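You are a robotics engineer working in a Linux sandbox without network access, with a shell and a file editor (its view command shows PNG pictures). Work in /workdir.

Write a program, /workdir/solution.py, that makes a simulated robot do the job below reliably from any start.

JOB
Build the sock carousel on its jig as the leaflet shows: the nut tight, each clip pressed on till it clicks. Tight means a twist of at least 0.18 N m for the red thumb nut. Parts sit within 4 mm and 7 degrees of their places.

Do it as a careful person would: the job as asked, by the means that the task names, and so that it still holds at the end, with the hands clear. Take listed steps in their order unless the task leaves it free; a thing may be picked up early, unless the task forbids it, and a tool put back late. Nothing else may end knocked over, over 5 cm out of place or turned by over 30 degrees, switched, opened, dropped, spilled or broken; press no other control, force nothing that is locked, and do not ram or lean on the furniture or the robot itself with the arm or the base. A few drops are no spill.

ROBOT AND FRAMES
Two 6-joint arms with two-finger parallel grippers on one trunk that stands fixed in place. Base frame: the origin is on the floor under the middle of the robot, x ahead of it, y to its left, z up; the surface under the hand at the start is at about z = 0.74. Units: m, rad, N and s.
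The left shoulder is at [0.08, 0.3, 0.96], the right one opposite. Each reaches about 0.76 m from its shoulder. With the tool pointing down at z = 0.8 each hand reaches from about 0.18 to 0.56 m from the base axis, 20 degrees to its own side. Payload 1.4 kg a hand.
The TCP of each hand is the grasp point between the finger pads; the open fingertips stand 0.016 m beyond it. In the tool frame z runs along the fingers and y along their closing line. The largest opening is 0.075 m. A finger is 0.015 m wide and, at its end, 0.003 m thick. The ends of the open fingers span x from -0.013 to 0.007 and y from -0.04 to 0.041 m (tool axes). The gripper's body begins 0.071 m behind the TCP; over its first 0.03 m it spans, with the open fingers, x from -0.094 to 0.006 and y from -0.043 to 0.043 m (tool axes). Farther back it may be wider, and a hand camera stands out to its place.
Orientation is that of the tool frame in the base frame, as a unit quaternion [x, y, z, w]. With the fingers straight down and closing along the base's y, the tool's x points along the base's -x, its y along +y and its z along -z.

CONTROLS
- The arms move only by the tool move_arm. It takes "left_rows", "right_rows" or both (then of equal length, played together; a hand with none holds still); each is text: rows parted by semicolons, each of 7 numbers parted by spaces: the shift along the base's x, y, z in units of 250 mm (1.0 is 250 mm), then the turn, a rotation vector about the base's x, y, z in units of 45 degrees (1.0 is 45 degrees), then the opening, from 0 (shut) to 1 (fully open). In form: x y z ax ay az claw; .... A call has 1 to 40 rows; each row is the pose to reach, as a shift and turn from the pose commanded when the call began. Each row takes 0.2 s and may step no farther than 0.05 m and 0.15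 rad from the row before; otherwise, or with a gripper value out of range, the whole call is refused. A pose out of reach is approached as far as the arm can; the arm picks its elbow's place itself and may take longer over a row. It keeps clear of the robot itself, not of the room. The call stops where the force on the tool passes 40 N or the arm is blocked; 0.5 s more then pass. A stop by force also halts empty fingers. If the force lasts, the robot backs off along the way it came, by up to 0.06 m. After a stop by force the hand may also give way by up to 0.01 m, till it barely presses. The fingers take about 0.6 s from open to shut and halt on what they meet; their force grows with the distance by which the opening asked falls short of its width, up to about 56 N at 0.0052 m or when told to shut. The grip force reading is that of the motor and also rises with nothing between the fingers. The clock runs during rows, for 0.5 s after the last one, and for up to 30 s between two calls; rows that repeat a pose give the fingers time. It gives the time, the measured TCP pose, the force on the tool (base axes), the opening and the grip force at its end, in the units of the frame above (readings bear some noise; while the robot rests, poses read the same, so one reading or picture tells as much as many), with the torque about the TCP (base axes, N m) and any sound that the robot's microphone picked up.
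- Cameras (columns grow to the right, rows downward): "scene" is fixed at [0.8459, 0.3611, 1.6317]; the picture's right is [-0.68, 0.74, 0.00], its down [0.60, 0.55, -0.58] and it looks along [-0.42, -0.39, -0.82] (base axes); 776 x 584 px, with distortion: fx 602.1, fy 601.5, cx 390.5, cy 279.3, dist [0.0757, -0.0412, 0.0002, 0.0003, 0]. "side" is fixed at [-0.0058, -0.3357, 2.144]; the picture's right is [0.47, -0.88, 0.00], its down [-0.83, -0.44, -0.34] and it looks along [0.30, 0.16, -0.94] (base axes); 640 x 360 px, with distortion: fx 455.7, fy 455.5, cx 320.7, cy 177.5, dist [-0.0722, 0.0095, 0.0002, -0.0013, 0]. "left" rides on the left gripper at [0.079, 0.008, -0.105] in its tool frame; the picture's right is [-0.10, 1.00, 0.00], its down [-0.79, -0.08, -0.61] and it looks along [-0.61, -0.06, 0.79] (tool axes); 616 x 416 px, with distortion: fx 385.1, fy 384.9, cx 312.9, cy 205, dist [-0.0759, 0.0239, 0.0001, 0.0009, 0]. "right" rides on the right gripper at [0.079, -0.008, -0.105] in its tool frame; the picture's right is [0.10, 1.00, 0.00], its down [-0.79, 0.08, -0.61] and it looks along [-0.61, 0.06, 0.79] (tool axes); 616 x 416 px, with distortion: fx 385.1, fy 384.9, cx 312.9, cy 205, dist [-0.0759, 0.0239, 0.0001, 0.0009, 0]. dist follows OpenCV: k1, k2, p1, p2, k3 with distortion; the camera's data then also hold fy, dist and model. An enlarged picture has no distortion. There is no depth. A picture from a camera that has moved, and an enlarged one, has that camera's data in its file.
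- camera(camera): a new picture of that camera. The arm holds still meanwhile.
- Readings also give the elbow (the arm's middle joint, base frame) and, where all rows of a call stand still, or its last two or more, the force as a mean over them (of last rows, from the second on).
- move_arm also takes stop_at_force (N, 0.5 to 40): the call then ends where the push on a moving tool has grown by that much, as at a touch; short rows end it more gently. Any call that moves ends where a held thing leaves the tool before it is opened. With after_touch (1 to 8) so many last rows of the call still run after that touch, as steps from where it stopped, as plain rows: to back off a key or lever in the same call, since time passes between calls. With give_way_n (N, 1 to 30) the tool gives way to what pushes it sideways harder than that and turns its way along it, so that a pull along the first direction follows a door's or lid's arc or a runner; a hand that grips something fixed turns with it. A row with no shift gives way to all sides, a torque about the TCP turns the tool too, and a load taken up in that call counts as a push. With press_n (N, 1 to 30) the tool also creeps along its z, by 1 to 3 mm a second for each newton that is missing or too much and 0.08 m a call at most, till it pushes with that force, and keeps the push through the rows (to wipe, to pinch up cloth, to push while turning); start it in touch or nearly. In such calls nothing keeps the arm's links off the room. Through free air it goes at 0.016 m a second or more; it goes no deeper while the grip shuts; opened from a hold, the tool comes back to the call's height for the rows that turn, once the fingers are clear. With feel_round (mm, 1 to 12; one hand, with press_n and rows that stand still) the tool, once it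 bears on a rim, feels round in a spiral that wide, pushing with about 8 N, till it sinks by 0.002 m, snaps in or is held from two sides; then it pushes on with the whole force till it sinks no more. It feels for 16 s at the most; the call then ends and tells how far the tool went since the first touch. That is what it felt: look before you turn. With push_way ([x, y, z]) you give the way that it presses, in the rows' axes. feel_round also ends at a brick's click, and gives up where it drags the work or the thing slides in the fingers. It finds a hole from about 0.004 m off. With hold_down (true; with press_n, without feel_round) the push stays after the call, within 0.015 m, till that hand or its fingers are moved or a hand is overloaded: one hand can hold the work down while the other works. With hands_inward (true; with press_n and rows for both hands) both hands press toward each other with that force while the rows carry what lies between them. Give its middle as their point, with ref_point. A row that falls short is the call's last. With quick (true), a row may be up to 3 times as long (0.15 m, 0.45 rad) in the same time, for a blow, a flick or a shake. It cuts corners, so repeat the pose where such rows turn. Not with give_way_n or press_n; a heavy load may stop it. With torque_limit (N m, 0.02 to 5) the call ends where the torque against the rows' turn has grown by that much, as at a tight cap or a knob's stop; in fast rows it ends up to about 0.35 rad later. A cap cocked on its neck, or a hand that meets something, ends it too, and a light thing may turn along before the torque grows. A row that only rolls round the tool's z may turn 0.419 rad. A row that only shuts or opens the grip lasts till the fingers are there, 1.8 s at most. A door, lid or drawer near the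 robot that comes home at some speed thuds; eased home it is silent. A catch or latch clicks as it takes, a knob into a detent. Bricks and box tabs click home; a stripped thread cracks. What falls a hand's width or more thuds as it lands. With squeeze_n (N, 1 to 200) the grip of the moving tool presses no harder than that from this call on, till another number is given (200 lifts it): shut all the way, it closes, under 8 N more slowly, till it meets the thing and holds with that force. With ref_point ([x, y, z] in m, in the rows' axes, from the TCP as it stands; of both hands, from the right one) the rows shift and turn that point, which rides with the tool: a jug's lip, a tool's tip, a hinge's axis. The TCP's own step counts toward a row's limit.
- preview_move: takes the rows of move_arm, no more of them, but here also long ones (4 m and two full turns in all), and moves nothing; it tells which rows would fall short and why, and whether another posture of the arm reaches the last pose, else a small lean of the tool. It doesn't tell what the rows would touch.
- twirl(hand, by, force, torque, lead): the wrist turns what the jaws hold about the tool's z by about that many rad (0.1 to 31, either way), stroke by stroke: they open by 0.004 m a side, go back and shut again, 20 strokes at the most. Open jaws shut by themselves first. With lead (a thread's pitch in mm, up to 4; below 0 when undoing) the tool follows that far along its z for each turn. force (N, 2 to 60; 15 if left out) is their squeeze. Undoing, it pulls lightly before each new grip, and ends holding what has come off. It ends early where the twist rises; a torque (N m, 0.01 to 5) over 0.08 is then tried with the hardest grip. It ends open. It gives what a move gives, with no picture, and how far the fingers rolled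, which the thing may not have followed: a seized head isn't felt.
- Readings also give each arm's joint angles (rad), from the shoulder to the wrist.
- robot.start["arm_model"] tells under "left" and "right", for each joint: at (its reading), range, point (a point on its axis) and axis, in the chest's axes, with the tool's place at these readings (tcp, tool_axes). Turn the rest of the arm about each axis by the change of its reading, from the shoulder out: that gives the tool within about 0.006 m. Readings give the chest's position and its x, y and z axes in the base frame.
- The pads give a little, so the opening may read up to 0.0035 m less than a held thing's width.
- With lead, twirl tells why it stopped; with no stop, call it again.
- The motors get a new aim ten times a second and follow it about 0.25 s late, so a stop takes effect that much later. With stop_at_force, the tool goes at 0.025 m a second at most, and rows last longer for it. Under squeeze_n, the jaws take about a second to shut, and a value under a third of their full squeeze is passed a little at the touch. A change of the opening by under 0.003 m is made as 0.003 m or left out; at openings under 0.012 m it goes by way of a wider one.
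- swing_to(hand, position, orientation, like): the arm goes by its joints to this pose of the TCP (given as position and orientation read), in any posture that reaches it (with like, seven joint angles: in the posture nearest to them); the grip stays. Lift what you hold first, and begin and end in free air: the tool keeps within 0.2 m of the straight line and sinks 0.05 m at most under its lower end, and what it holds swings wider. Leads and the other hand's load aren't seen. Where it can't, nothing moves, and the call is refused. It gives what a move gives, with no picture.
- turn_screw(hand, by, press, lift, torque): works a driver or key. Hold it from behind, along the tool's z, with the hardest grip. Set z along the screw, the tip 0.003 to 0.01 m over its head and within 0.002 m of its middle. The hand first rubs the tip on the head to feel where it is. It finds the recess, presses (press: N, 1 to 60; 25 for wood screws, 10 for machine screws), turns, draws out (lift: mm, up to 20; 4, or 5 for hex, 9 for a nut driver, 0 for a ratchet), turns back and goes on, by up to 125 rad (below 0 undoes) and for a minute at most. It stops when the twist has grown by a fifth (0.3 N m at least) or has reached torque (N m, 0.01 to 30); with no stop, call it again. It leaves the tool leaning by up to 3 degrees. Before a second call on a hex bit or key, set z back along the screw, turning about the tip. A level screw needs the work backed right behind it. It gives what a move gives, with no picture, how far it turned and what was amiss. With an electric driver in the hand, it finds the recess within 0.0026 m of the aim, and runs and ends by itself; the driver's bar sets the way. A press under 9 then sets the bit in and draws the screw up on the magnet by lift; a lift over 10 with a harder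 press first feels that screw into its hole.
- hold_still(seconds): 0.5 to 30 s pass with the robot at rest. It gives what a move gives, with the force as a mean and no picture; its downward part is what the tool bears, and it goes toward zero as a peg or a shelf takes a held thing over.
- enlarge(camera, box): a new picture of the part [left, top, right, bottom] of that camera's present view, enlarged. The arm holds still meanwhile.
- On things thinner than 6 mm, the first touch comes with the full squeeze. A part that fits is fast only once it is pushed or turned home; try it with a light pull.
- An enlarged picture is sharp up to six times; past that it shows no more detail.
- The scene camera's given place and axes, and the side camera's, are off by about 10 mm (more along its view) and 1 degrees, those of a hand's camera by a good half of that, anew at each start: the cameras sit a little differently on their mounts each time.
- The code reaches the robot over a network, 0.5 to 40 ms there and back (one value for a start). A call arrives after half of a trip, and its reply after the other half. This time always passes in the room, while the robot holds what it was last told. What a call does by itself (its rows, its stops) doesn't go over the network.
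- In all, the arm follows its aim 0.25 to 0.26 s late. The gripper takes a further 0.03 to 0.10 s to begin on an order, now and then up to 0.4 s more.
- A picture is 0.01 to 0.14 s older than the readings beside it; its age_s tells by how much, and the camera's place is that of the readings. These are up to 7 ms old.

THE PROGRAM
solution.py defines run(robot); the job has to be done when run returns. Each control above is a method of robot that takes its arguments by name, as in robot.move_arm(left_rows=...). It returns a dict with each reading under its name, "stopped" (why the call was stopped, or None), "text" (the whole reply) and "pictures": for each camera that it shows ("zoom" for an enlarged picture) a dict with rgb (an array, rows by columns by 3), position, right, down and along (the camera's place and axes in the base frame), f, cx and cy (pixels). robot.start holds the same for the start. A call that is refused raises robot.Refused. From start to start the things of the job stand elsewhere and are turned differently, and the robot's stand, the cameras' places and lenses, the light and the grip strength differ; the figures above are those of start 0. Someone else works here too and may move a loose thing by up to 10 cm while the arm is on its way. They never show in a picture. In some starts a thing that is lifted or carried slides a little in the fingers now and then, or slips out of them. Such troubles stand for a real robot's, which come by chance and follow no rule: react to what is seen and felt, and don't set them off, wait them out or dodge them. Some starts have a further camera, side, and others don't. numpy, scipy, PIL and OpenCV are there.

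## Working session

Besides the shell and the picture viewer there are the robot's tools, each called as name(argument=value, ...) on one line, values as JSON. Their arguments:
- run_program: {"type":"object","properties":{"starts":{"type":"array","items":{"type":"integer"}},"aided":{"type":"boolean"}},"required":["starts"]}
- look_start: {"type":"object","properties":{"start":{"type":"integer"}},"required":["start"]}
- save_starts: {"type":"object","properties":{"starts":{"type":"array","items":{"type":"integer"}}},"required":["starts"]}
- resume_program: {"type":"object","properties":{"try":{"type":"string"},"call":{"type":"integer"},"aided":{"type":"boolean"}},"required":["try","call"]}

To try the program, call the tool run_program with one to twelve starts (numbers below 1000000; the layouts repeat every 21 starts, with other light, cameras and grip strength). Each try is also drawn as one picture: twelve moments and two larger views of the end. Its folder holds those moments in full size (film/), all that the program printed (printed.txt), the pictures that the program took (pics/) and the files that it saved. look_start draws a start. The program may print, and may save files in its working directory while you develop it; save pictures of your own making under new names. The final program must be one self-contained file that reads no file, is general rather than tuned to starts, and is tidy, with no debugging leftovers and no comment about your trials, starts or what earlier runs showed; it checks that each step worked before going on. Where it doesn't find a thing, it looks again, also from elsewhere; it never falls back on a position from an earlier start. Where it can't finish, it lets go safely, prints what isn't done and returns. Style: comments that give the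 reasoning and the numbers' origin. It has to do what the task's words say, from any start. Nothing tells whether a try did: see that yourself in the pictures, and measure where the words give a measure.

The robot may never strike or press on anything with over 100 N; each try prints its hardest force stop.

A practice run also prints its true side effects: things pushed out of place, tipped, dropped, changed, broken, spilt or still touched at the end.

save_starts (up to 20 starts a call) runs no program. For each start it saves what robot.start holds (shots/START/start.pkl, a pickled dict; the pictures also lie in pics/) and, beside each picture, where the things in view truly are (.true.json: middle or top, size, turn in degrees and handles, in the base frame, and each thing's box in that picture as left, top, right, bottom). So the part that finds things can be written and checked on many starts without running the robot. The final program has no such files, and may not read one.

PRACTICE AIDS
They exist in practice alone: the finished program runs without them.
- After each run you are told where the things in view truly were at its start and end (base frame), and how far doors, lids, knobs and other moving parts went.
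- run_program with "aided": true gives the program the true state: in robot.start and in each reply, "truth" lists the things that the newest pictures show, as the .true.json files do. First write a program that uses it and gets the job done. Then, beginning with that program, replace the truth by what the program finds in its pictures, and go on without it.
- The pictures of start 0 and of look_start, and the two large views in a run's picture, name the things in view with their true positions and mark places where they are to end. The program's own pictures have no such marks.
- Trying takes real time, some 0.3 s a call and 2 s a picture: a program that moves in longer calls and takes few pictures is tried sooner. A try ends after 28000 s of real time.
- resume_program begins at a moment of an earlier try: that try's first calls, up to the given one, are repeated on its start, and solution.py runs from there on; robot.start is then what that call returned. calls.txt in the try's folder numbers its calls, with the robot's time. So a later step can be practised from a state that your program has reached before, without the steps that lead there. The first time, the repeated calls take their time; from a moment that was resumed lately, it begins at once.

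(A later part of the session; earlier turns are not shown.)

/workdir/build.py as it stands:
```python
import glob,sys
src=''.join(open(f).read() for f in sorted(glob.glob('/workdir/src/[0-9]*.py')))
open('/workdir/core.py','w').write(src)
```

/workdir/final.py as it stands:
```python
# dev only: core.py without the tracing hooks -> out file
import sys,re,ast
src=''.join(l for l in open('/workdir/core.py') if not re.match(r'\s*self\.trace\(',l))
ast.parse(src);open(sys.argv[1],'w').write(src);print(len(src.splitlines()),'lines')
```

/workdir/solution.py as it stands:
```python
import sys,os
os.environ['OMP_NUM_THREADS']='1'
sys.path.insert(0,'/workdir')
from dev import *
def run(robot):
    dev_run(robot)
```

run_program(starts=[70,71,72,94,74,75,76,99,79,80,83,106], aided=true)

```text
start 70: the program ran to its end; ended at 1631 s after 1097 calls; force stops 0; side effects: none; picture: runs/044_start70/film.png
truly, at the start (base frame, m): carousel arm middle [0.339, 0.269, 0.75], turned 84.0 degrees; carousel arm middle [0.618, -0.052, 0.75], turned -73.0 degrees; carousel arm middle [0.454, 0.229, 0.75], turned 106.0 degrees; carousel arm middle [0.463, 0.116, 0.75], turned -18.0 degrees; carousel arm middle [0.598, 0.259, 0.75], turned 174.0 degrees; clamp disc middle [0.328, 0.033, 0.746], turned 74.0 degrees; red thumb nut middle [0.502, 0.344, 0.748], turned 20.0 degrees; yellow sock clip middle [0.302, -0.446, 0.758], turned 37.0 degrees; yellow sock clip middle [0.273, -0.369, 0.746], turned 141.0 degrees; yellow sock clip middle [0.527, -0.438, 0.758], turned 48.0 degrees; yellow sock clip middle [0.384, -0.262, 0.746], turned 173.0 degrees; yellow sock clip middle [0.453, -0.305, 0.746], turned 179.0 degrees; blue sock clip middle [0.376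, -0.521, 0.748], turned 107.0 degrees; blue sock clip middle [0.5, -0.399, 0.76], turned 162.0 degrees; blue sock clip middle [0.636, -0.373, 0.748], turned -28.0 degrees; blue sock clip middle [0.483, -0.451, 0.759], turned 48.0 degrees
truly, at the end (base frame, m): carousel arm middle [0.539, -0.099, 0.83], turned -1.0 degrees; carousel arm middle [0.401, -0.138, 0.83], turned -148.0 degrees; carousel arm middle [0.49, -0.028, 0.83], turned 70.0 degrees; carousel arm middle [0.484, -0.169, 0.83], turned -74.0 degrees; carousel arm middle [0.407, -0.05, 0.83], turned 140.0 degrees; clamp disc middle [0.465, -0.098, 0.838], turned 72.0 degrees; red thumb nut middle [0.464, -0.098, 0.852], turned 31.0 degrees; yellow sock clip middle [0.537, -0.099, 0.856], turned 179.0 degrees; yellow sock clip middle [0.49, -0.03, 0.856], turned -110.0 degrees; yellow sock clip middle [0.403, -0.137, 0.856], turned 31.0 degrees; yellow sock clip middle [0.409, -0.051, 0.856], turned -40.0 degrees; yellow sock clip middle [0.483, -0.167, 0.856], turned 104.0 degrees; blue sock clip middle [0.587, -0.1, 0.86], turned 179.0 degrees; blue sock clip middle [0.371, -0.019, 0.86], turned -40.0 degrees; blue sock clip middle [0.496, -0.215, 0.86], turned 104.0 degrees; blue sock clip middle [0.361, -0.163, 0.86], turned -147.0 degrees
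[5, 1, 1, 5, 5] 1097 calls, wall 3047 cpu 182 []

start 71: the program ran to its end; ended at 1417 s after 997 calls; force stops 0; side effects: none; picture: runs/044_start71/film.png
truly, at the start (base frame, m): carousel arm middle [0.599, -0.073, 0.75], turned 110.0 degrees; carousel arm middle [0.4, 0.026, 0.75], turned 161.0 degrees; carousel arm middle [0.497, 0.251, 0.75], turned -163.0 degrees; carousel arm middle [0.558, 0.32, 0.75], turned -14.0 degrees; carousel arm middle [0.315, 0.177, 0.75], turned -1.0 degrees; clamp disc middle [0.577, 0.084, 0.746], turned -14.0 degrees; red thumb nut middle [0.232, 0.064, 0.748], turned -62.0 degrees; yellow sock clip middle [0.284, -0.078, 0.746], turned -123.0 degrees; yellow sock clip middle [0.47, -0.41, 0.758], turned 14.0 degrees; yellow sock clip middle [0.241, -0.339, 0.746], turned 85.0 degrees; yellow sock clip middle [0.355, -0.282, 0.746], turned 136.0 degrees; yellow sock clip middle [0.527, -0.567, 0.746], turned -173.0 degrees; blue sock clip middle [0.221, -0.284, 0.748], turned 100.0 degrees; blue sock clip middle [0.366, -0.414, 0.76], turned 73.0 degrees; blue sock clip middle [0.515, -0.424, 0.76], turned 180.0 degrees; blue sock clip middle [0.585, -0.237, 0.748], turned -88.0 degrees
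truly, at the end (base frame, m): carousel arm middle [0.356, -0.194, 0.83], turned -142.0 degrees; carousel arm middle [0.438, -0.219, 0.83], turned -72.0 degrees; carousel arm middle [0.354, -0.106, 0.83], turned 145.0 degrees; carousel arm middle [0.489, -0.148, 0.83], turned 0.0 degrees; carousel arm middle [0.438, -0.078, 0.83], turned 72.0 degrees; clamp disc middle [0.415, -0.148, 0.838], turned -21.0 degrees; red thumb nut middle [0.415, -0.149, 0.852], turned -52.0 degrees; yellow sock clip middle [0.438, -0.217, 0.856], turned 108.0 degrees; yellow sock clip middle [0.437, -0.08, 0.856], turned 73.0 degrees; yellow sock clip middle [0.356, -0.107, 0.856], turned -34.0 degrees; yellow sock clip middle [0.357, -0.192, 0.856], turned 39.0 degrees; yellow sock clip middle [0.487, -0.148, 0.856], turned -180.0 degrees; blue sock clip middle [0.453, -0.264, 0.86], turned 109.0 degrees; blue sock clip middle [0.315, -0.078, 0.86], turned 145.0 degrees; blue sock clip middle [0.452, -0.032, 0.86], turned -106.0 degrees; blue sock clip middle [0.318, -0.223, 0.86], turned 39.0 degrees
[5, 1, 1, 5, 5] 997 calls, wall 2784 cpu 153 []

start 72: the program ran to its end; ended at 1391 s after 978 calls; force stops 0; side effects: none; picture: runs/044_start72/film.png
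truly, at the start (base frame, m): carousel arm middle [0.566, 0.144, 0.75], turned 49.0 degrees; carousel arm middle [0.301, 0.451, 0.75], turned -176.0 degrees; carousel arm middle [0.285, 0.278, 0.75], turned -159.0 degrees; carousel arm middle [0.515, 0.357, 0.75], turned -179.0 degrees; carousel arm middle [0.273, 0.169, 0.75], turned 124.0 degrees; clamp disc middle [0.38, 0.184, 0.746], turned -144.0 degrees; red thumb nut middle [0.389, 0.3, 0.748], turned -123.0 degrees; yellow sock clip middle [0.37, -0.261, 0.758], turned -12.0 degrees; yellow sock clip middle [0.52, -0.191, 0.746], turned -105.0 degrees; yellow sock clip middle [0.229, 0.018, 0.746], turned -119.0 degrees; yellow sock clip middle [0.257, -0.387, 0.746], turned -13.0 degrees; yellow sock clip middle [0.552, -0.339, 0.753], turned -2.0 degrees; blue sock clip middle [0.364, -0.15, 0.748], turned 175.0 degrees; blue sock clip middle [0.47, -0.178, 0.748], turned -97.0 degrees; blue sock clip middle [0.248, -0.12, 0.748], turned 10.0 degrees; blue sock clip middle [0.246, -0.203, 0.753], turned 109.0 degrees
truly, at the end (base frame, m): carousel arm middle [0.435, -0.073, 0.83], turned -74.0 degrees; carousel arm middle [0.353, -0.043, 0.83], turned -146.0 degrees; carousel arm middle [0.44, 0.067, 0.83], turned 69.0 degrees; carousel arm middle [0.356, 0.044, 0.83], turned 142.0 degrees; carousel arm middle [0.488, -0.005, 0.83], turned -2.0 degrees; clamp disc middle [0.414, -0.002, 0.838], turned -10.0 degrees; red thumb nut middle [0.414, -0.002, 0.852], turned 117.0 degrees; yellow sock clip middle [0.358, 0.042, 0.856], turned 143.0 degrees; yellow sock clip middle [0.355, -0.042, 0.856], turned 33.0 degrees; yellow sock clip middle [0.434, -0.071, 0.856], turned -74.0 degrees; yellow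 sock clip middle [0.486, -0.005, 0.856], turned 177.0 degrees; yellow sock clip middle [0.439, 0.065, 0.856], turned -110.0 degrees; blue sock clip middle [0.448, -0.119, 0.86], turned 105.0 degrees; blue sock clip middle [0.457, 0.112, 0.86], turned -110.0 degrees; blue sock clip middle [0.318, 0.073, 0.86], turned -37.0 degrees; blue sock clip middle [0.313, -0.07, 0.86], turned 34.0 degrees
[5, 1, 1, 5, 5] 978 calls, wall 2684 cpu 127 []

start 94: the program ran to its end; ended at 1433 s after 967 calls; force stops 0; side effects: none; picture: runs/044_start94/film.png
truly, at the start (base frame, m): carousel arm middle [0.52, 0.45, 0.75], turned 16.0 degrees; carousel arm middle [0.597, 0.15, 0.75], turned -77.0 degrees; carousel arm middle [0.293, 0.261, 0.75], turned 167.0 degrees; carousel arm middle [0.465, 0.291, 0.75], turned 134.0 degrees; carousel arm middle [0.259, 0.023, 0.75], turned -80.0 degrees; clamp disc middle [0.523, 0.187, 0.746], turned 122.0 degrees; red thumb nut middle [0.275, 0.173, 0.748], turned -100.0 degrees; yellow sock clip middle [0.226, -0.306, 0.746], turned 120.0 degrees; yellow sock clip middle [0.344, -0.153, 0.746], turned 163.0 degrees; yellow sock clip middle [0.242, -0.401, 0.746], turned 58.0 degrees; yellow sock clip middle [0.606, -0.281, 0.746], turned -143.0 degrees; yellow sock clip middle [0.371, -0.27, 0.758], turned 47.0 degrees; blue sock clip middle [0.434, -0.185, 0.748], turned 106.0 degrees; blue sock clip middle [0.381, -0.394, 0.748], turned 37.0 degrees; blue sock clip middle [0.606, -0.056, 0.748], turned -52.0 degrees; blue sock clip middle [0.511, -0.374, 0.748], turned -5.0 degrees
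truly, at the end (base frame, m): carousel arm middle [0.49, -0.006, 0.83], turned -3.0 degrees; carousel arm middle [0.437, -0.074, 0.83], turned -73.0 degrees; carousel arm middle [0.353, -0.043, 0.83], turned -146.0 degrees; carousel arm middle [0.44, 0.068, 0.83], turned 70.0 degrees; carousel arm middle [0.356, 0.043, 0.83], turned 143.0 degrees; clamp disc middle [0.415, -0.003, 0.838], turned 90.0 degrees; red thumb nut middle [0.415, -0.002, 0.852], turned -58.0 degrees; yellow sock clip middle [0.439, 0.066, 0.856], turned -110.0 degrees; yellow sock clip middle [0.358, 0.041, 0.856], turned -36.0 degrees; yellow sock clip middle [0.487, -0.006, 0.856], turned 177.0 degrees; yellow sock clip middle [0.355, -0.042, 0.856], turned 35.0 degrees; yellow sock clip middle [0.436, -0.071, 0.856], turned -74.0 degrees; blue sock clip middle [0.45, -0.119, 0.86], turned 107.0 degrees; blue sock clip middle [0.537, -0.009, 0.86], turned 176.0 degrees; blue sock clip middle [0.314, -0.07, 0.86], turned -145.0 degrees; blue sock clip middle [0.456, 0.113, 0.86], turned -109.0 degrees
[5, 1, 1, 5, 5] 967 calls, wall 2876 cpu 186 []

start 74: the program ran to its end; ended at 1709 s after 1098 calls; force stops 0; side effects: none; picture: runs/044_start74/film.png
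truly, at the start (base frame, m): carousel arm middle [0.317, -0.023, 0.75], turned -113.0 degrees; carousel arm middle [0.407, 0.561, 0.75], turned -6.0 degrees; carousel arm middle [0.631, 0.19, 0.75], turned 21.0 degrees; carousel arm middle [0.473, 0.427, 0.75], turned 164.0 degrees; carousel arm middle [0.346, 0.47, 0.75], turned -98.0 degrees; clamp disc middle [0.493, 0.334, 0.746], turned -8.0 degrees; red thumb nut middle [0.349, 0.304, 0.748], turned 135.0 degrees; yellow sock clip middle [0.547, -0.302, 0.746], turned -163.0 degrees; yellow sock clip middle [0.319, 0.102, 0.746], turned 30.0 degrees; yellow sock clip middle [0.622, -0.127, 0.746], turned -7.0 degrees; yellow sock clip middle [0.28, -0.119, 0.747], turned 112.0 degrees; yellow sock clip middle [0.352, -0.318, 0.746], turned -158.0 degrees; blue sock clip middle [0.304, -0.269, 0.748], turned -172.0 degrees; blue sock clip middle [0.413, -0.192, 0.76], turned -120.0 degrees; blue sock clip middle [0.41, -0.127, 0.759], turned -157.0 degrees; blue sock clip middle [0.521, -0.15, 0.76], turned -35.0 degrees
truly, at the end (base frame, m): carousel arm middle [0.493, 0.169, 0.83], turned 67.0 degrees; carousel arm middle [0.484, 0.029, 0.83], turned -74.0 degrees; carousel arm middle [0.539, 0.096, 0.83], turned -4.0 degrees; carousel arm middle [0.407, 0.148, 0.83], turned 141.0 degrees; carousel arm middle [0.403, 0.06, 0.83], turned -146.0 degrees; clamp disc middle [0.464, 0.101, 0.838], turned -8.0 degrees; red thumb nut middle [0.464, 0.1, 0.852], turned 142.0 degrees; yellow sock clip middle [0.409, 0.146, 0.856], turned -40.0 degrees; yellow sock clip middle [0.536, 0.096, 0.856], turned 174.0 degrees; yellow sock clip middle [0.492, 0.167, 0.856], turned 67.0 degrees; yellow sock clip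 middle [0.404, 0.061, 0.856], turned 33.0 degrees; yellow sock clip middle [0.484, 0.031, 0.856], turned -74.0 degrees; blue sock clip middle [0.586, 0.092, 0.86], turned -5.0 degrees; blue sock clip middle [0.497, -0.017, 0.86], turned -74.0 degrees; blue sock clip middle [0.363, 0.033, 0.86], turned 34.0 degrees; blue sock clip middle [0.511, 0.213, 0.86], turned -112.0 degrees
[5, 1, 1, 5, 5] 1098 calls, wall 3218 cpu 278 []

start 75: the program ran to its end; ended at 1499 s after 992 calls; force stops 0; side effects: none; picture: runs/044_start75/film.png
truly, at the start (base frame, m): carousel arm middle [0.429, 0.164, 0.75], turned 148.0 degrees; carousel arm middle [0.278, 0.307, 0.75], turned 0.0 degrees; carousel arm middle [0.445, 0.227, 0.75], turned 1.0 degrees; carousel arm middle [0.274, 0.447, 0.75], turned -122.0 degrees; carousel arm middle [0.614, 0.225, 0.75], turned -67.0 degrees; clamp disc middle [0.466, 0.336, 0.746], turned 105.0 degrees; red thumb nut middle [0.28, 0.13, 0.748], turned 90.0 degrees; yellow sock clip middle [0.236, -0.206, 0.746], turned 156.0 degrees; yellow sock clip middle [0.469, -0.332, 0.758], turned -132.0 degrees; yellow sock clip middle [0.329, -0.451, 0.746], turned -4.0 degrees; yellow sock clip middle [0.566, -0.132, 0.746], turned -29.0 degrees; yellow sock clip middle [0.264, -0.442, 0.747], turned -24.0 degrees; blue sock clip middle [0.235, -0.106, 0.748], turned -126.0 degrees; blue sock clip middle [0.359, -0.224, 0.748], turned 164.0 degrees; blue sock clip middle [0.267, -0.115, 0.748], turned 77.0 degrees; blue sock clip middle [0.4, -0.292, 0.76], turned -17.0 degrees
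truly, at the end (base frame, m): carousel arm middle [0.354, -0.005, 0.83], turned 142.0 degrees; carousel arm middle [0.352, -0.091, 0.83], turned -147.0 degrees; carousel arm middle [0.433, -0.121, 0.83], turned -75.0 degrees; carousel arm middle [0.44, 0.018, 0.83], turned 69.0 degrees; carousel arm middle [0.489, -0.053, 0.83], turned -2.0 degrees; clamp disc middle [0.413, -0.051, 0.838], turned 108.0 degrees; red thumb nut middle [0.414, -0.05, 0.852], turned 98.0 degrees; yellow sock clip middle [0.356, -0.006, 0.856], turned -39.0 degrees; yellow sock clip middle [0.433, -0.119, 0.856], turned 104.0 degrees; yellow sock clip middle [0.439, 0.016, 0.856], turned -112.0 degrees; yellow sock clip middle [0.354, -0.09, 0.856], turned 34.0 degrees; yellow sock clip middle [0.486, -0.053, 0.856], turned 178.0 degrees; blue sock clip middle [0.536, -0.055, 0.86], turned -3.0 degrees; blue sock clip middle [0.317, 0.024, 0.86], turned -37.0 degrees; blue sock clip middle [0.312, -0.117, 0.86], turned 33.0 degrees; blue sock clip middle [0.446, -0.167, 0.86], turned 105.0 degrees
[5, 1, 1, 5, 5] 992 calls, wall 2759 cpu 188 ['217 the arm slipped out of the fingers']

start 76: the program ran to its end; ended at 1341 s after 920 calls; force stops 0; side effects: none; picture: runs/044_start76/film.png
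truly, at the start (base frame, m): carousel arm middle [0.492, 0.067, 0.75], turned -137.0 degrees; carousel arm middle [0.446, 0.204, 0.75], turned 99.0 degrees; carousel arm middle [0.29, 0.238, 0.75], turned 22.0 degrees; carousel arm middle [0.196, 0.091, 0.75], turned 57.0 degrees; carousel arm middle [0.321, 0.324, 0.75], turned -2.0 degrees; clamp disc middle [0.29, 0.088, 0.746], turned 97.0 degrees; red thumb nut middle [0.361, 0.066, 0.748], turned 135.0 degrees; yellow sock clip middle [0.318, -0.403, 0.758], turned -132.0 degrees; yellow sock clip middle [0.498, -0.333, 0.754], turned 5.0 degrees; yellow sock clip middle [0.404, -0.445, 0.758], turned -145.0 degrees; yellow sock clip middle [0.235, -0.394, 0.758], turned 62.0 degrees; yellow sock clip middle [0.198, -0.52, 0.746], turned 108.0 degrees; blue sock clip middle [0.26, -0.469, 0.755], turned -91.0 degrees; blue sock clip middle [0.31, -0.329, 0.76], turned 3.0 degrees; blue sock clip middle [0.448, -0.305, 0.748], turned 104.0 degrees; blue sock clip middle [0.384, -0.381, 0.76], turned -82.0 degrees
truly, at the end (base frame, m): carousel arm middle [0.306, -0.052, 0.83], turned 141.0 degrees; carousel arm middle [0.439, -0.102, 0.83], turned -3.0 degrees; carousel arm middle [0.383, -0.17, 0.83], turned -74.0 degrees; carousel arm middle [0.391, -0.029, 0.83], turned 69.0 degrees; carousel arm middle [0.302, -0.139, 0.83], turned -147.0 degrees; clamp disc middle [0.365, -0.098, 0.838], turned 99.0 degrees; red thumb nut middle [0.364, -0.098, 0.852], turned 163.0 degrees; yellow sock clip middle [0.382, -0.168, 0.856], turned -76.0 degrees; yellow sock clip middle [0.437, -0.102, 0.856], turned -4.0 degrees; yellow sock clip middle [0.308, -0.053, 0.856], turned -39.0 degrees; yellow sock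 clip middle [0.304, -0.138, 0.856], turned 32.0 degrees; yellow sock clip middle [0.39, -0.031, 0.856], turned -111.0 degrees; blue sock clip middle [0.408, 0.016, 0.86], turned -113.0 degrees; blue sock clip middle [0.262, -0.165, 0.86], turned 33.0 degrees; blue sock clip middle [0.486, -0.105, 0.86], turned 177.0 degrees; blue sock clip middle [0.269, -0.022, 0.86], turned -39.0 degrees
[5, 1, 1, 5, 5] 920 calls, wall 2657 cpu 189 []

start 99: the program ran to its end; ended at 1632 s after 1208 calls; force stops 0; side effects: none; picture: runs/044_start99/film.png
truly, at the start (base frame, m): carousel arm middle [0.483, 0.271, 0.75], turned 14.0 degrees; carousel arm middle [0.288, 0.016, 0.75], turned -108.0 degrees; carousel arm middle [0.363, 0.418, 0.75], turned -179.0 degrees; carousel arm middle [0.672, 0.345, 0.75], turned -25.0 degrees; carousel arm middle [0.48, 0.462, 0.75], turned -116.0 degrees; clamp disc middle [0.697, 0.435, 0.746], turned -166.0 degrees; red thumb nut middle [0.385, 0.32, 0.748], turned 114.0 degrees; yellow sock clip middle [0.523, -0.206, 0.758], turned 14.0 degrees; yellow sock clip middle [0.441, -0.283, 0.746], turned 35.0 degrees; yellow sock clip middle [0.55, -0.32, 0.746], turned 147.0 degrees; yellow sock clip middle [0.451, -0.077, 0.746], turned 25.0 degrees; yellow sock clip middle [0.562, -0.037, 0.746], turned -41.0 degrees; blue sock clip middle [0.435, -0.21, 0.76], turned -129.0 degrees; blue sock clip middle [0.613, -0.275, 0.748], turned -126.0 degrees; blue sock clip middle [0.649, 0.022, 0.748], turned 93.0 degrees; blue sock clip middle [0.371, -0.028, 0.748], turned -88.0 degrees
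truly, at the end (base frame, m): carousel arm middle [0.492, 0.166, 0.83], turned 68.0 degrees; carousel arm middle [0.483, 0.026, 0.83], turned -75.0 degrees; carousel arm middle [0.409, 0.147, 0.83], turned 138.0 degrees; carousel arm middle [0.539, 0.093, 0.83], turned -4.0 degrees; carousel arm middle [0.4, 0.06, 0.83], turned -149.0 degrees; clamp disc middle [0.464, 0.098, 0.838], turned -171.0 degrees; red thumb nut middle [0.464, 0.098, 0.852], turned 120.0 degrees; yellow sock clip middle [0.491, 0.164, 0.856], turned -111.0 degrees; yellow sock clip middle [0.537, 0.093, 0.856], turned 177.0 degrees; yellow sock clip middle [0.482, 0.028, 0.856], turned -75.0 degrees; yellow sock clip middle [0.402, 0.061, 0.856], turned -148.0 degrees; yellow sock clip middle [0.41, 0.145, 0.856], turned -41.0 degrees; blue sock clip middle [0.51, 0.211, 0.86], turned -111.0 degrees; blue sock clip middle [0.495, -0.02, 0.86], turned -75.0 degrees; blue sock clip middle [0.586, 0.09, 0.86], turned -2.0 degrees; blue sock clip middle [0.373, 0.179, 0.86], turned 138.0 degrees
[5, 1, 1, 5, 5] 1208 calls, wall 3111 cpu 160 ["281 the arm doesn't go on"]

start 79: the program ran to its end; ended at 1446 s after 1008 calls; force stops 0; side effects: none; picture: runs/044_start79/film.png
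truly, at the start (base frame, m): carousel arm middle [0.278, 0.015, 0.75], turned 168.0 degrees; carousel arm middle [0.531, 0.092, 0.75], turned 171.0 degrees; carousel arm middle [0.318, 0.299, 0.75], turned -87.0 degrees; carousel arm middle [0.318, 0.168, 0.75], turned -171.0 degrees; carousel arm middle [0.471, 0.298, 0.75], turned -116.0 degrees; clamp disc middle [0.278, 0.085, 0.746], turned -98.0 degrees; red thumb nut middle [0.435, 0.072, 0.748], turned -90.0 degrees; yellow sock clip middle [0.327, -0.419, 0.758], turned 125.0 degrees; yellow sock clip middle [0.533, -0.304, 0.746], turned -90.0 degrees; yellow sock clip middle [0.275, -0.311, 0.746], turned 28.0 degrees; yellow sock clip middle [0.304, -0.244, 0.746], turned -66.0 degrees; yellow sock clip middle [0.602, -0.204, 0.746], turned -26.0 degrees; blue sock clip middle [0.582, -0.522, 0.748], turned 146.0 degrees; blue sock clip middle [0.446, -0.448, 0.76], turned -174.0 degrees; blue sock clip middle [0.289, -0.565, 0.748], turned -35.0 degrees; blue sock clip middle [0.601, -0.454, 0.748], turned -152.0 degrees
truly, at the end (base frame, m): carousel arm middle [0.49, -0.151, 0.83], turned -1.0 degrees; carousel arm middle [0.355, -0.193, 0.83], turned -143.0 degrees; carousel arm middle [0.44, -0.079, 0.83], turned 70.0 degrees; carousel arm middle [0.438, -0.22, 0.83], turned -72.0 degrees; carousel arm middle [0.355, -0.105, 0.83], turned 143.0 degrees; clamp disc middle [0.415, -0.15, 0.838], turned -100.0 degrees; red thumb nut middle [0.415, -0.15, 0.852], turned -80.0 degrees; yellow sock clip middle [0.488, -0.151, 0.856], turned -2.0 degrees; yellow sock clip middle [0.357, -0.106, 0.856], turned -38.0 degrees; yellow sock clip middle [0.439, -0.081, 0.856], turned 69.0 degrees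; yellow sock clip middle [0.437, -0.218, 0.856], turned -73.0 degrees; yellow sock clip middle [0.357, -0.192, 0.856], turned -144.0 degrees; blue sock clip middle [0.456, -0.034, 0.86], turned -110.0 degrees; blue sock clip middle [0.317, -0.076, 0.86], turned -39.0 degrees; blue sock clip middle [0.538, -0.152, 0.86], turned 179.0 degrees; blue sock clip middle [0.317, -0.222, 0.86], turned 37.0 degrees
[5, 1, 1, 5, 5] 1008 calls, wall 2676 cpu 121 ['152 a pose is out of reach', "261 an arm doesn't sit right"]

start 80: the program ran to its end; ended at 1538 s after 1070 calls; force stops 0; side effects: none; picture: runs/044_start80/film.png
truly, at the start (base frame, m): carousel arm middle [0.416, 0.261, 0.75], turned 15.0 degrees; carousel arm middle [0.563, 0.234, 0.75], turned 167.0 degrees; carousel arm middle [0.588, 0.159, 0.75], turned -18.0 degrees; carousel arm middle [0.322, 0.144, 0.75], turned -138.0 degrees; carousel arm middle [0.464, 0.541, 0.75], turned 177.0 degrees; clamp disc middle [0.475, 0.392, 0.746], turned -28.0 degrees; red thumb nut middle [0.3, 0.346, 0.748], turned -165.0 degrees; yellow sock clip middle [0.318, 0.027, 0.746], turned 119.0 degrees; yellow sock clip middle [0.641, -0.112, 0.746], turned 63.0 degrees; yellow sock clip middle [0.379, -0.382, 0.746], turned -52.0 degrees; yellow sock clip middle [0.539, -0.151, 0.746], turned -47.0 degrees; yellow sock clip middle [0.529, -0.411, 0.746], turned -55.0 degrees; blue sock clip middle [0.601, -0.258, 0.755], turned 3.0 degrees; blue sock clip middle [0.463, -0.203, 0.748], turned 31.0 degrees; blue sock clip middle [0.451, -0.288, 0.76], turned -22.0 degrees; blue sock clip middle [0.266, -0.27, 0.748], turned 98.0 degrees
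truly, at the end (base frame, m): carousel arm middle [0.406, -0.045, 0.83], turned -141.0 degrees; carousel arm middle [0.49, -0.067, 0.83], turned -69.0 degrees; carousel arm middle [0.539, 0.006, 0.83], turned 3.0 degrees; carousel arm middle [0.484, 0.073, 0.83], turned 74.0 degrees; carousel arm middle [0.401, 0.042, 0.83], turned 148.0 degrees; clamp disc middle [0.463, 0.002, 0.838], turned 111.0 degrees; red thumb nut middle [0.464, 0.002, 0.852], turned -108.0 degrees; yellow sock clip middle [0.403, 0.04, 0.856], turned -34.0 degrees; yellow sock clip middle [0.483, 0.071, 0.856], turned -106.0 degrees; yellow sock clip middle [0.489, -0.065, 0.856], turned -70.0 degrees; yellow sock clip middle [0.407, -0.043, 0.856], turned -141.0 degrees; yellow sock clip middle [0.537, 0.006, 0.856], turned -177.0 degrees; blue sock clip middle [0.497, 0.119, 0.86], turned -105.0 degrees; blue sock clip middle [0.369, -0.075, 0.86], turned 39.0 degrees; blue sock clip middle [0.508, -0.112, 0.86], turned -71.0 degrees; blue sock clip middle [0.587, 0.009, 0.86], turned -176.0 degrees
[5, 1, 1, 5, 5] 1070 calls, wall 2830 cpu 176 []

start 83: the program ran to its end; ended at 1417 s after 936 calls; force stops 0; side effects: none; picture: runs/044_start83/film.png
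truly, at the start (base frame, m): carousel arm middle [0.359, 0.267, 0.75], turned -154.0 degrees; carousel arm middle [0.361, -0.001, 0.75], turned 177.0 degrees; carousel arm middle [0.276, 0.148, 0.75], turned 153.0 degrees; carousel arm middle [0.611, -0.081, 0.75], turned -78.0 degrees; carousel arm middle [0.628, 0.221, 0.75], turned -102.0 degrees; clamp disc middle [0.526, -0.016, 0.746], turned 8.0 degrees; red thumb nut middle [0.229, -0.039, 0.748], turned 89.0 degrees; yellow sock clip middle [0.416, -0.453, 0.758], turned 116.0 degrees; yellow sock clip middle [0.246, -0.522, 0.746], turned -167.0 degrees; yellow sock clip middle [0.215, -0.105, 0.746], turned -8.0 degrees; yellow sock clip middle [0.567, -0.365, 0.746], turned -55.0 degrees; yellow sock clip middle [0.297, -0.525, 0.746], turned -35.0 degrees; blue sock clip middle [0.487, -0.327, 0.748], turned -90.0 degrees; blue sock clip middle [0.551, -0.313, 0.748], turned 27.0 degrees; blue sock clip middle [0.304, -0.345, 0.748], turned 92.0 degrees; blue sock clip middle [0.602, -0.414, 0.748], turned -133.0 degrees
truly, at the end (base frame, m): carousel arm middle [0.354, -0.105, 0.83], turned 144.0 degrees; carousel arm middle [0.437, -0.219, 0.83], turned -72.0 degrees; carousel arm middle [0.49, -0.149, 0.83], turned -1.0 degrees; carousel arm middle [0.355, -0.192, 0.83], turned -144.0 degrees; carousel arm middle [0.441, -0.078, 0.83], turned 70.0 degrees; clamp disc middle [0.415, -0.149, 0.838], turned 9.0 degrees; red thumb nut middle [0.415, -0.148, 0.852], turned 101.0 degrees; yellow sock clip middle [0.357, -0.19, 0.856], turned 36.0 degrees; yellow sock clip middle [0.487, -0.149, 0.856], turned -1.0 degrees; yellow sock clip middle [0.356, -0.106, 0.856], turned -36.0 degrees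; yellow sock clip middle [0.437, -0.216, 0.856], turned -72.0 degrees; yellow sock clip middle [0.44, -0.08, 0.856], turned -110.0 degrees; blue sock clip middle [0.315, -0.077, 0.86], turned -37.0 degrees; blue sock clip middle [0.452, -0.264, 0.86], turned 109.0 degrees; blue sock clip middle [0.317, -0.22, 0.86], turned -144.0 degrees; blue sock clip middle [0.457, -0.033, 0.86], turned -110.0 degrees
[5, 1, 1, 5, 5] 936 calls, wall 2645 cpu 158 []

start 106: the program ran to its end; ended at 2156 s after 1336 calls; force stops 0; side effects: none; picture: runs/044_start106/film.png
truly, at the start (base frame, m): carousel arm middle [0.299, 0.226, 0.75], turned -39.0 degrees; carousel arm middle [0.486, 0.536, 0.75], turned 127.0 degrees; carousel arm middle [0.037, 0.61, 0.75], turned 163.0 degrees; carousel arm middle [0.275, 0.702, 0.75], turned -2.0 degrees; carousel arm middle [0.241, 0.398, 0.75], turned 52.0 degrees; clamp disc middle [0.325, 0.492, 0.746], turned 9.0 degrees; red thumb nut middle [0.174, 0.63, 0.748], turned -80.0 degrees; yellow sock clip middle [0.32, 0.157, 0.746], turned 45.0 degrees; yellow sock clip middle [0.444, 0.119, 0.746], turned 129.0 degrees; yellow sock clip middle [0.648, 0.155, 0.758], turned 91.0 degrees; yellow sock clip middle [0.673, 0.003, 0.746], turned 64.0 degrees; yellow sock clip middle [0.649, -0.022, 0.746], turned 89.0 degrees; blue sock clip middle [0.754, 0.178, 0.748], turned -78.0 degrees; blue sock clip middle [0.577, -0.083, 0.748], turned -170.0 degrees; blue sock clip middle [0.549, 0.139, 0.76], turned -60.0 degrees; blue sock clip middle [0.631, 0.372, 0.748], turned -133.0 degrees
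truly, at the end (base frame, m): carousel arm middle [0.466, 0.292, 0.83], turned -29.0 degrees; carousel arm middle [0.456, 0.377, 0.83], turned 41.0 degrees; carousel arm middle [0.37, 0.395, 0.83], turned 115.0 degrees; carousel arm middle [0.385, 0.255, 0.83], turned -102.0 degrees; carousel arm middle [0.326, 0.32, 0.83], turned -175.0 degrees; clamp disc middle [0.4, 0.328, 0.838], turned -16.0 degrees; red thumb nut middle [0.4, 0.327, 0.852], turned -102.0 degrees; yellow sock clip middle [0.328, 0.321, 0.856], turned 6.0 degrees; yellow sock clip middle [0.454, 0.376, 0.856], turned -139.0 degrees; yellow sock clip middle [0.464, 0.293, 0.856], turned 150.0 degrees; yellow sock clip middle [0.37, 0.393, 0.856], turned -66.0 degrees; yellow sock clip middle [0.386, 0.257, 0.856], turned 77.0 degrees; blue sock clip middle [0.375, 0.208, 0.86], turned 78.0 degrees; blue sock clip middle [0.507, 0.268, 0.86], turned 152.0 degrees; blue sock clip middle [0.278, 0.316, 0.86], turned 6.0 degrees; blue sock clip middle [0.35, 0.438, 0.86], turned -65.0 degrees
[5, 1, 1, 5, 5] 1336 calls, wall 3980 cpu 421 ["208 the fingers didn't close on the yellow clip", "1125 the fingers didn't close on the blue clip"]
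```

```bash
cd /workdir && python build.py && python final.py solution.py && wc solution.py && python -c "import solution; print('ok')" && cat tt.sh && cat rel.py | head -60 && ls runs | tail -30
```

```text
2897 lines
  2897  21068 161697 solution.py
ok
#!/bin/bash
awk -v a=$2 -v b=$3 '$1>=a && $1<=b' runs/*$1/trace.txt | cut -c1-150
from tru import *
def state(truth):
    A=np.array([[*t['centre'][:2],t['yaw']*DEG] for t in truth[:5]])
    P=A[:,:2]-.0535*np.c_[np.cos(A[:,2]),np.sin(A[:,2])];c=P.mean(0);ang=np.arctan2(*(P-c).T[::-1])
    d=wrap(ang-A[:,2]);rel=wrap(A[:,2]-A[0,2],72*DEG);rel-=rel.mean()
    return np.r_[-d.mean()/DEG+rel/DEG, wrap((A[0,2]-rel[0]+d.mean()),72*DEG)/DEG,np.linalg.norm(P-c,axis=1).mean()/MM]
if __name__=='__main__':
  for s in sys.argv[1:]:
    L=log(s);T=tr(s);f=lambda w:next((n for n in sorted(T) for l in T[n] if w in l),None)
    a,b,c=f('x clamp disc'),f('x thumb nut'),f('5 x yellow')
    if not c: continue
    m=lambda i,j:np.mean([state(x[3]['truth']) for x in L[i:j]],0).round(1)
    hub=[state(x[3]['truth'])[5] for x in L[c:]]
    print(s,'before',m(a,b),'\n      after',m(c,c+250),'end',m(-150,None)[:5],'hub range',np.percentile(hub,[1,99]).round(1))
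038_start61
038_start64
038_start65
038_start73
038_start87
039_start108
039_start123
039_start147
039_start62
039_start67
039_start68
039_start69
039_start77
039_start78
039_start82
039_start85
039_start86
040_start78
044_start106
044_start70
044_start71
044_start72
044_start74
044_start75
044_start76
044_start79
044_start80
044_start83
044_start94
044_start99
```

```bash
cd /workdir && ./tt.sh 044_start99 250 290; echo; ./tt.sh 044_start79 140 156; echo; ./tt.sh 044_start79 245 265; echo;  ./tt.sh 044_start106 200 212; echo; ./tt.sh 044_start106 1118 1128
```

```text
251 held 0.71 [ 0.1 -0.  -0.5  0.1  0.5  0. ] 13.0 0.0
251 target 0.76 26 [ 0.2 -0.7 -0.1 -0.1 -0.  -0.5] [ 0.8  0.4 -4.4]
252 tap [0. 0.] [ 1.3 -0.6] -0.234 1.8
253 tap [0. 0.] [-1. -1.] -0.632 2.2
254 tap [0.  0.2] [ 0.4 -2. ] -1.154 3.1
255 more [ 0.2 -4.4] -1.136 3.2
256 tap [0.  0.2] [-1.1 -3.8] -0.858 2.1
257 tap [0.  0.2] [-3.2 -2. ] -1.039 2.9
258 tap [0.  0.2] [ 1.3 -1.1] -1.41 1.9
262 held 0.7 [-0.1  0.1 -0.2 -0.2  0.1  0. ] 13.0 0.0
262 target 0.49 49 [ 0.8 -0.7 -0.3  1.4 -0.   0.4] [ 0.7  0.4 -4.9]
263 tap [0.  0.2] [ 1.1 -0.3] -0.14 2.4
264 tap [0.  0.2] [-1.3 -1.1] -0.335 2.5
265 tap [0.  0.2] [-2.7 -0.9] -0.947 2.1
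266 tap [0.  0.2] [-0.9 -1.6] 0.285 3.3
267 tap [0.  0.2] [-0.1 -2.4] 1.106 3.1
268 tap [0.  0.2] [ 0.7 -0.4] -0.924 0.9
269 more [ 1.1 -0.4] -1.314 4.0
273 held 0.7 [-0.1  0.  -0.2 -0.3  0.1 -0. ] 13.0 0.0
273 target 0.55 25 [ 0.6 -1.   0.1  0.3 -0.  -0. ] [ 2.   0.3 -4.5]
274 tap [-0.2  0.2] [ 0.4 -0.2] -0.445 0.8
275 more [ 0.5 -0.6] -0.919 3.5
276 tap [-0.2  0.5] [-1.5 -1.1] -1.396 4.5
277 tap [-0.2  0.5] [-0.8 -1.4] -1.68 2.5
278 tap [-0.2  0.5] [-0.7 -2. ] -1.32 2.0
279 tap [-0.2  0.5] [-1.1 -2.2] -1.816 3.7
280 tap [0.  0.5] [-0.  -0.9] -1.75 2.5
281 TROUBLE the arm doesn't go on
281 step fit 1 x arm sim 400 wall 751 cpu 54
283 held 0.65 [ 0.2 -0.1 -1.3  0.4  1.2 -0. ] 13.0 0.0
286 set [-0.6 -1.5 -2.6 -0.1 -0.3 -0.2] 3.3 [-0.5 -0.5  2.9]
289 plan arm True 0.0 left [0. 0. 0.] [22.5  0.  17. ] 0.03 [380. 520. 750.] [475.4 117.9 820. ]

142 seen [3, 1, 1, 5, 5]
143 pin [77. 62.] 0.733 1.0 [469.5 298.7 750.1] -0.278
147 take [ 1.2  0.6  1.  -0.  -0.1 -0.1] 0.013 52.9 [-1.4  0.8  1.9]
152 held 0.45 [ -1.3   0.   -3.1   2.2 -17.3  -0.3] 12.8 0.0
152 target 0.42 663 [-0.7 -0.7 -0.3 -0.  -0.9  0.6] [-0.5  0.1  0.4]
152 TROUBLE a pose is out of reach
152 step fit 3 x arm sim 269 wall 508 cpu 51
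154 held 0.69 [ 0.4 -0.1  0.4 -0.   0.8  0.1] 12.8 0.0
156 set [-0.9 -1.4  2.2  0.1 -0.  -0.3] 5.656 [-1.4  0.   2.6]

245 tap [-1.  -0.8] [-6.6 -2.8] 0.026 7.0
246 more [-6.6 -1.9] -0.72 14.8
247 tap [-1.  -0.8] [-7.7 -2.7] -8.328 0.7
253 target 0.74 180 [ 0.1 -0.  -0.2  0.   0.   0. ] [-0.9 -0.8  0.5]
253 arm 0.302 0.983 [-2.2  2.7 -0.8]
253 arm 0.402 0.983 [ 1.6  2.9 -0.9]
253 arm 0.479 0.983 [ 2.6 -1.5 -0.5]
258 target 0.64 219 [-0.1 -0.6  0.3  0.   0.   0. ] [-0.9 -0.8  0.5]
258 arm 0.488 0.979 [ 0.4 -4.   0.5]
261 target 0.84 181 [-0.4  0.2  0.   0.   0.   0. ] [-0.9 -0.8  0.5]
261 arm 0.703 1.0 [ 8.  -1.6  0.2]
261 seen [1, 1, 1, 5, 5]
261 TROUBLE an arm doesn't sit right
261 step fit 1 x arm sim 427 wall 755 cpu 59
261 plan arm True 0.6 right [0. 0. 0.] [21.5  0.  17. ] 0.03 [ 344.7 -195.3  831.4] [ 397.1 -163.5  820. ]
264 seen [1, 1, 1, 5, 5]
265 pin [88. 68.] 0.617 0.958 [ 344.4 -195.3  830.3] -0.708

200 seen [5, 1, 1, 7, 4]
201 pin [64. 25. 15.  9.] 1.0 0.953 [706.2  87.  749.4] -1.801
206 take [ 2.6 -0.3 -3.5 -0.2 -0.6  0. ] 0.0 46.1 [0.2 0.1 0.2]
208 TROUBLE the fingers didn't close on the yellow clip
208 prepare [('yellow clip', [706.0, 87.0, 749.0])] ['blue clip']
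212 seen [5, 1, 1, 7, 4]

1118 seen [0, 0, 0, 0, 3]
1119 pin [55. 33. 52. 18.] 1.0 1.0 [553.  135.5 759.4] -1.133
1123 take [ 2.5 -0.3  0.6  0.2 -0.8 -0. ] 0.018 59.7 [-0.8  0.5  1.1]
1125 TROUBLE the fingers didn't close on the blue clip
1125 step fit 3 x blue clip sim 1880 wall 3575 cpu 391
1125 plan blue clip False 0.769 left [-12.   0.   0.] [-9.8  0.  11.9] 0.031 [553.  135.5 759.4] [474.  535.8 748.8]
1127 seen [0, 0, 0, 0, 3]
1128 pin [58. 33. 56. 18.] 1.0 1.0 [554.5 135.6 759.7] -2.991
```

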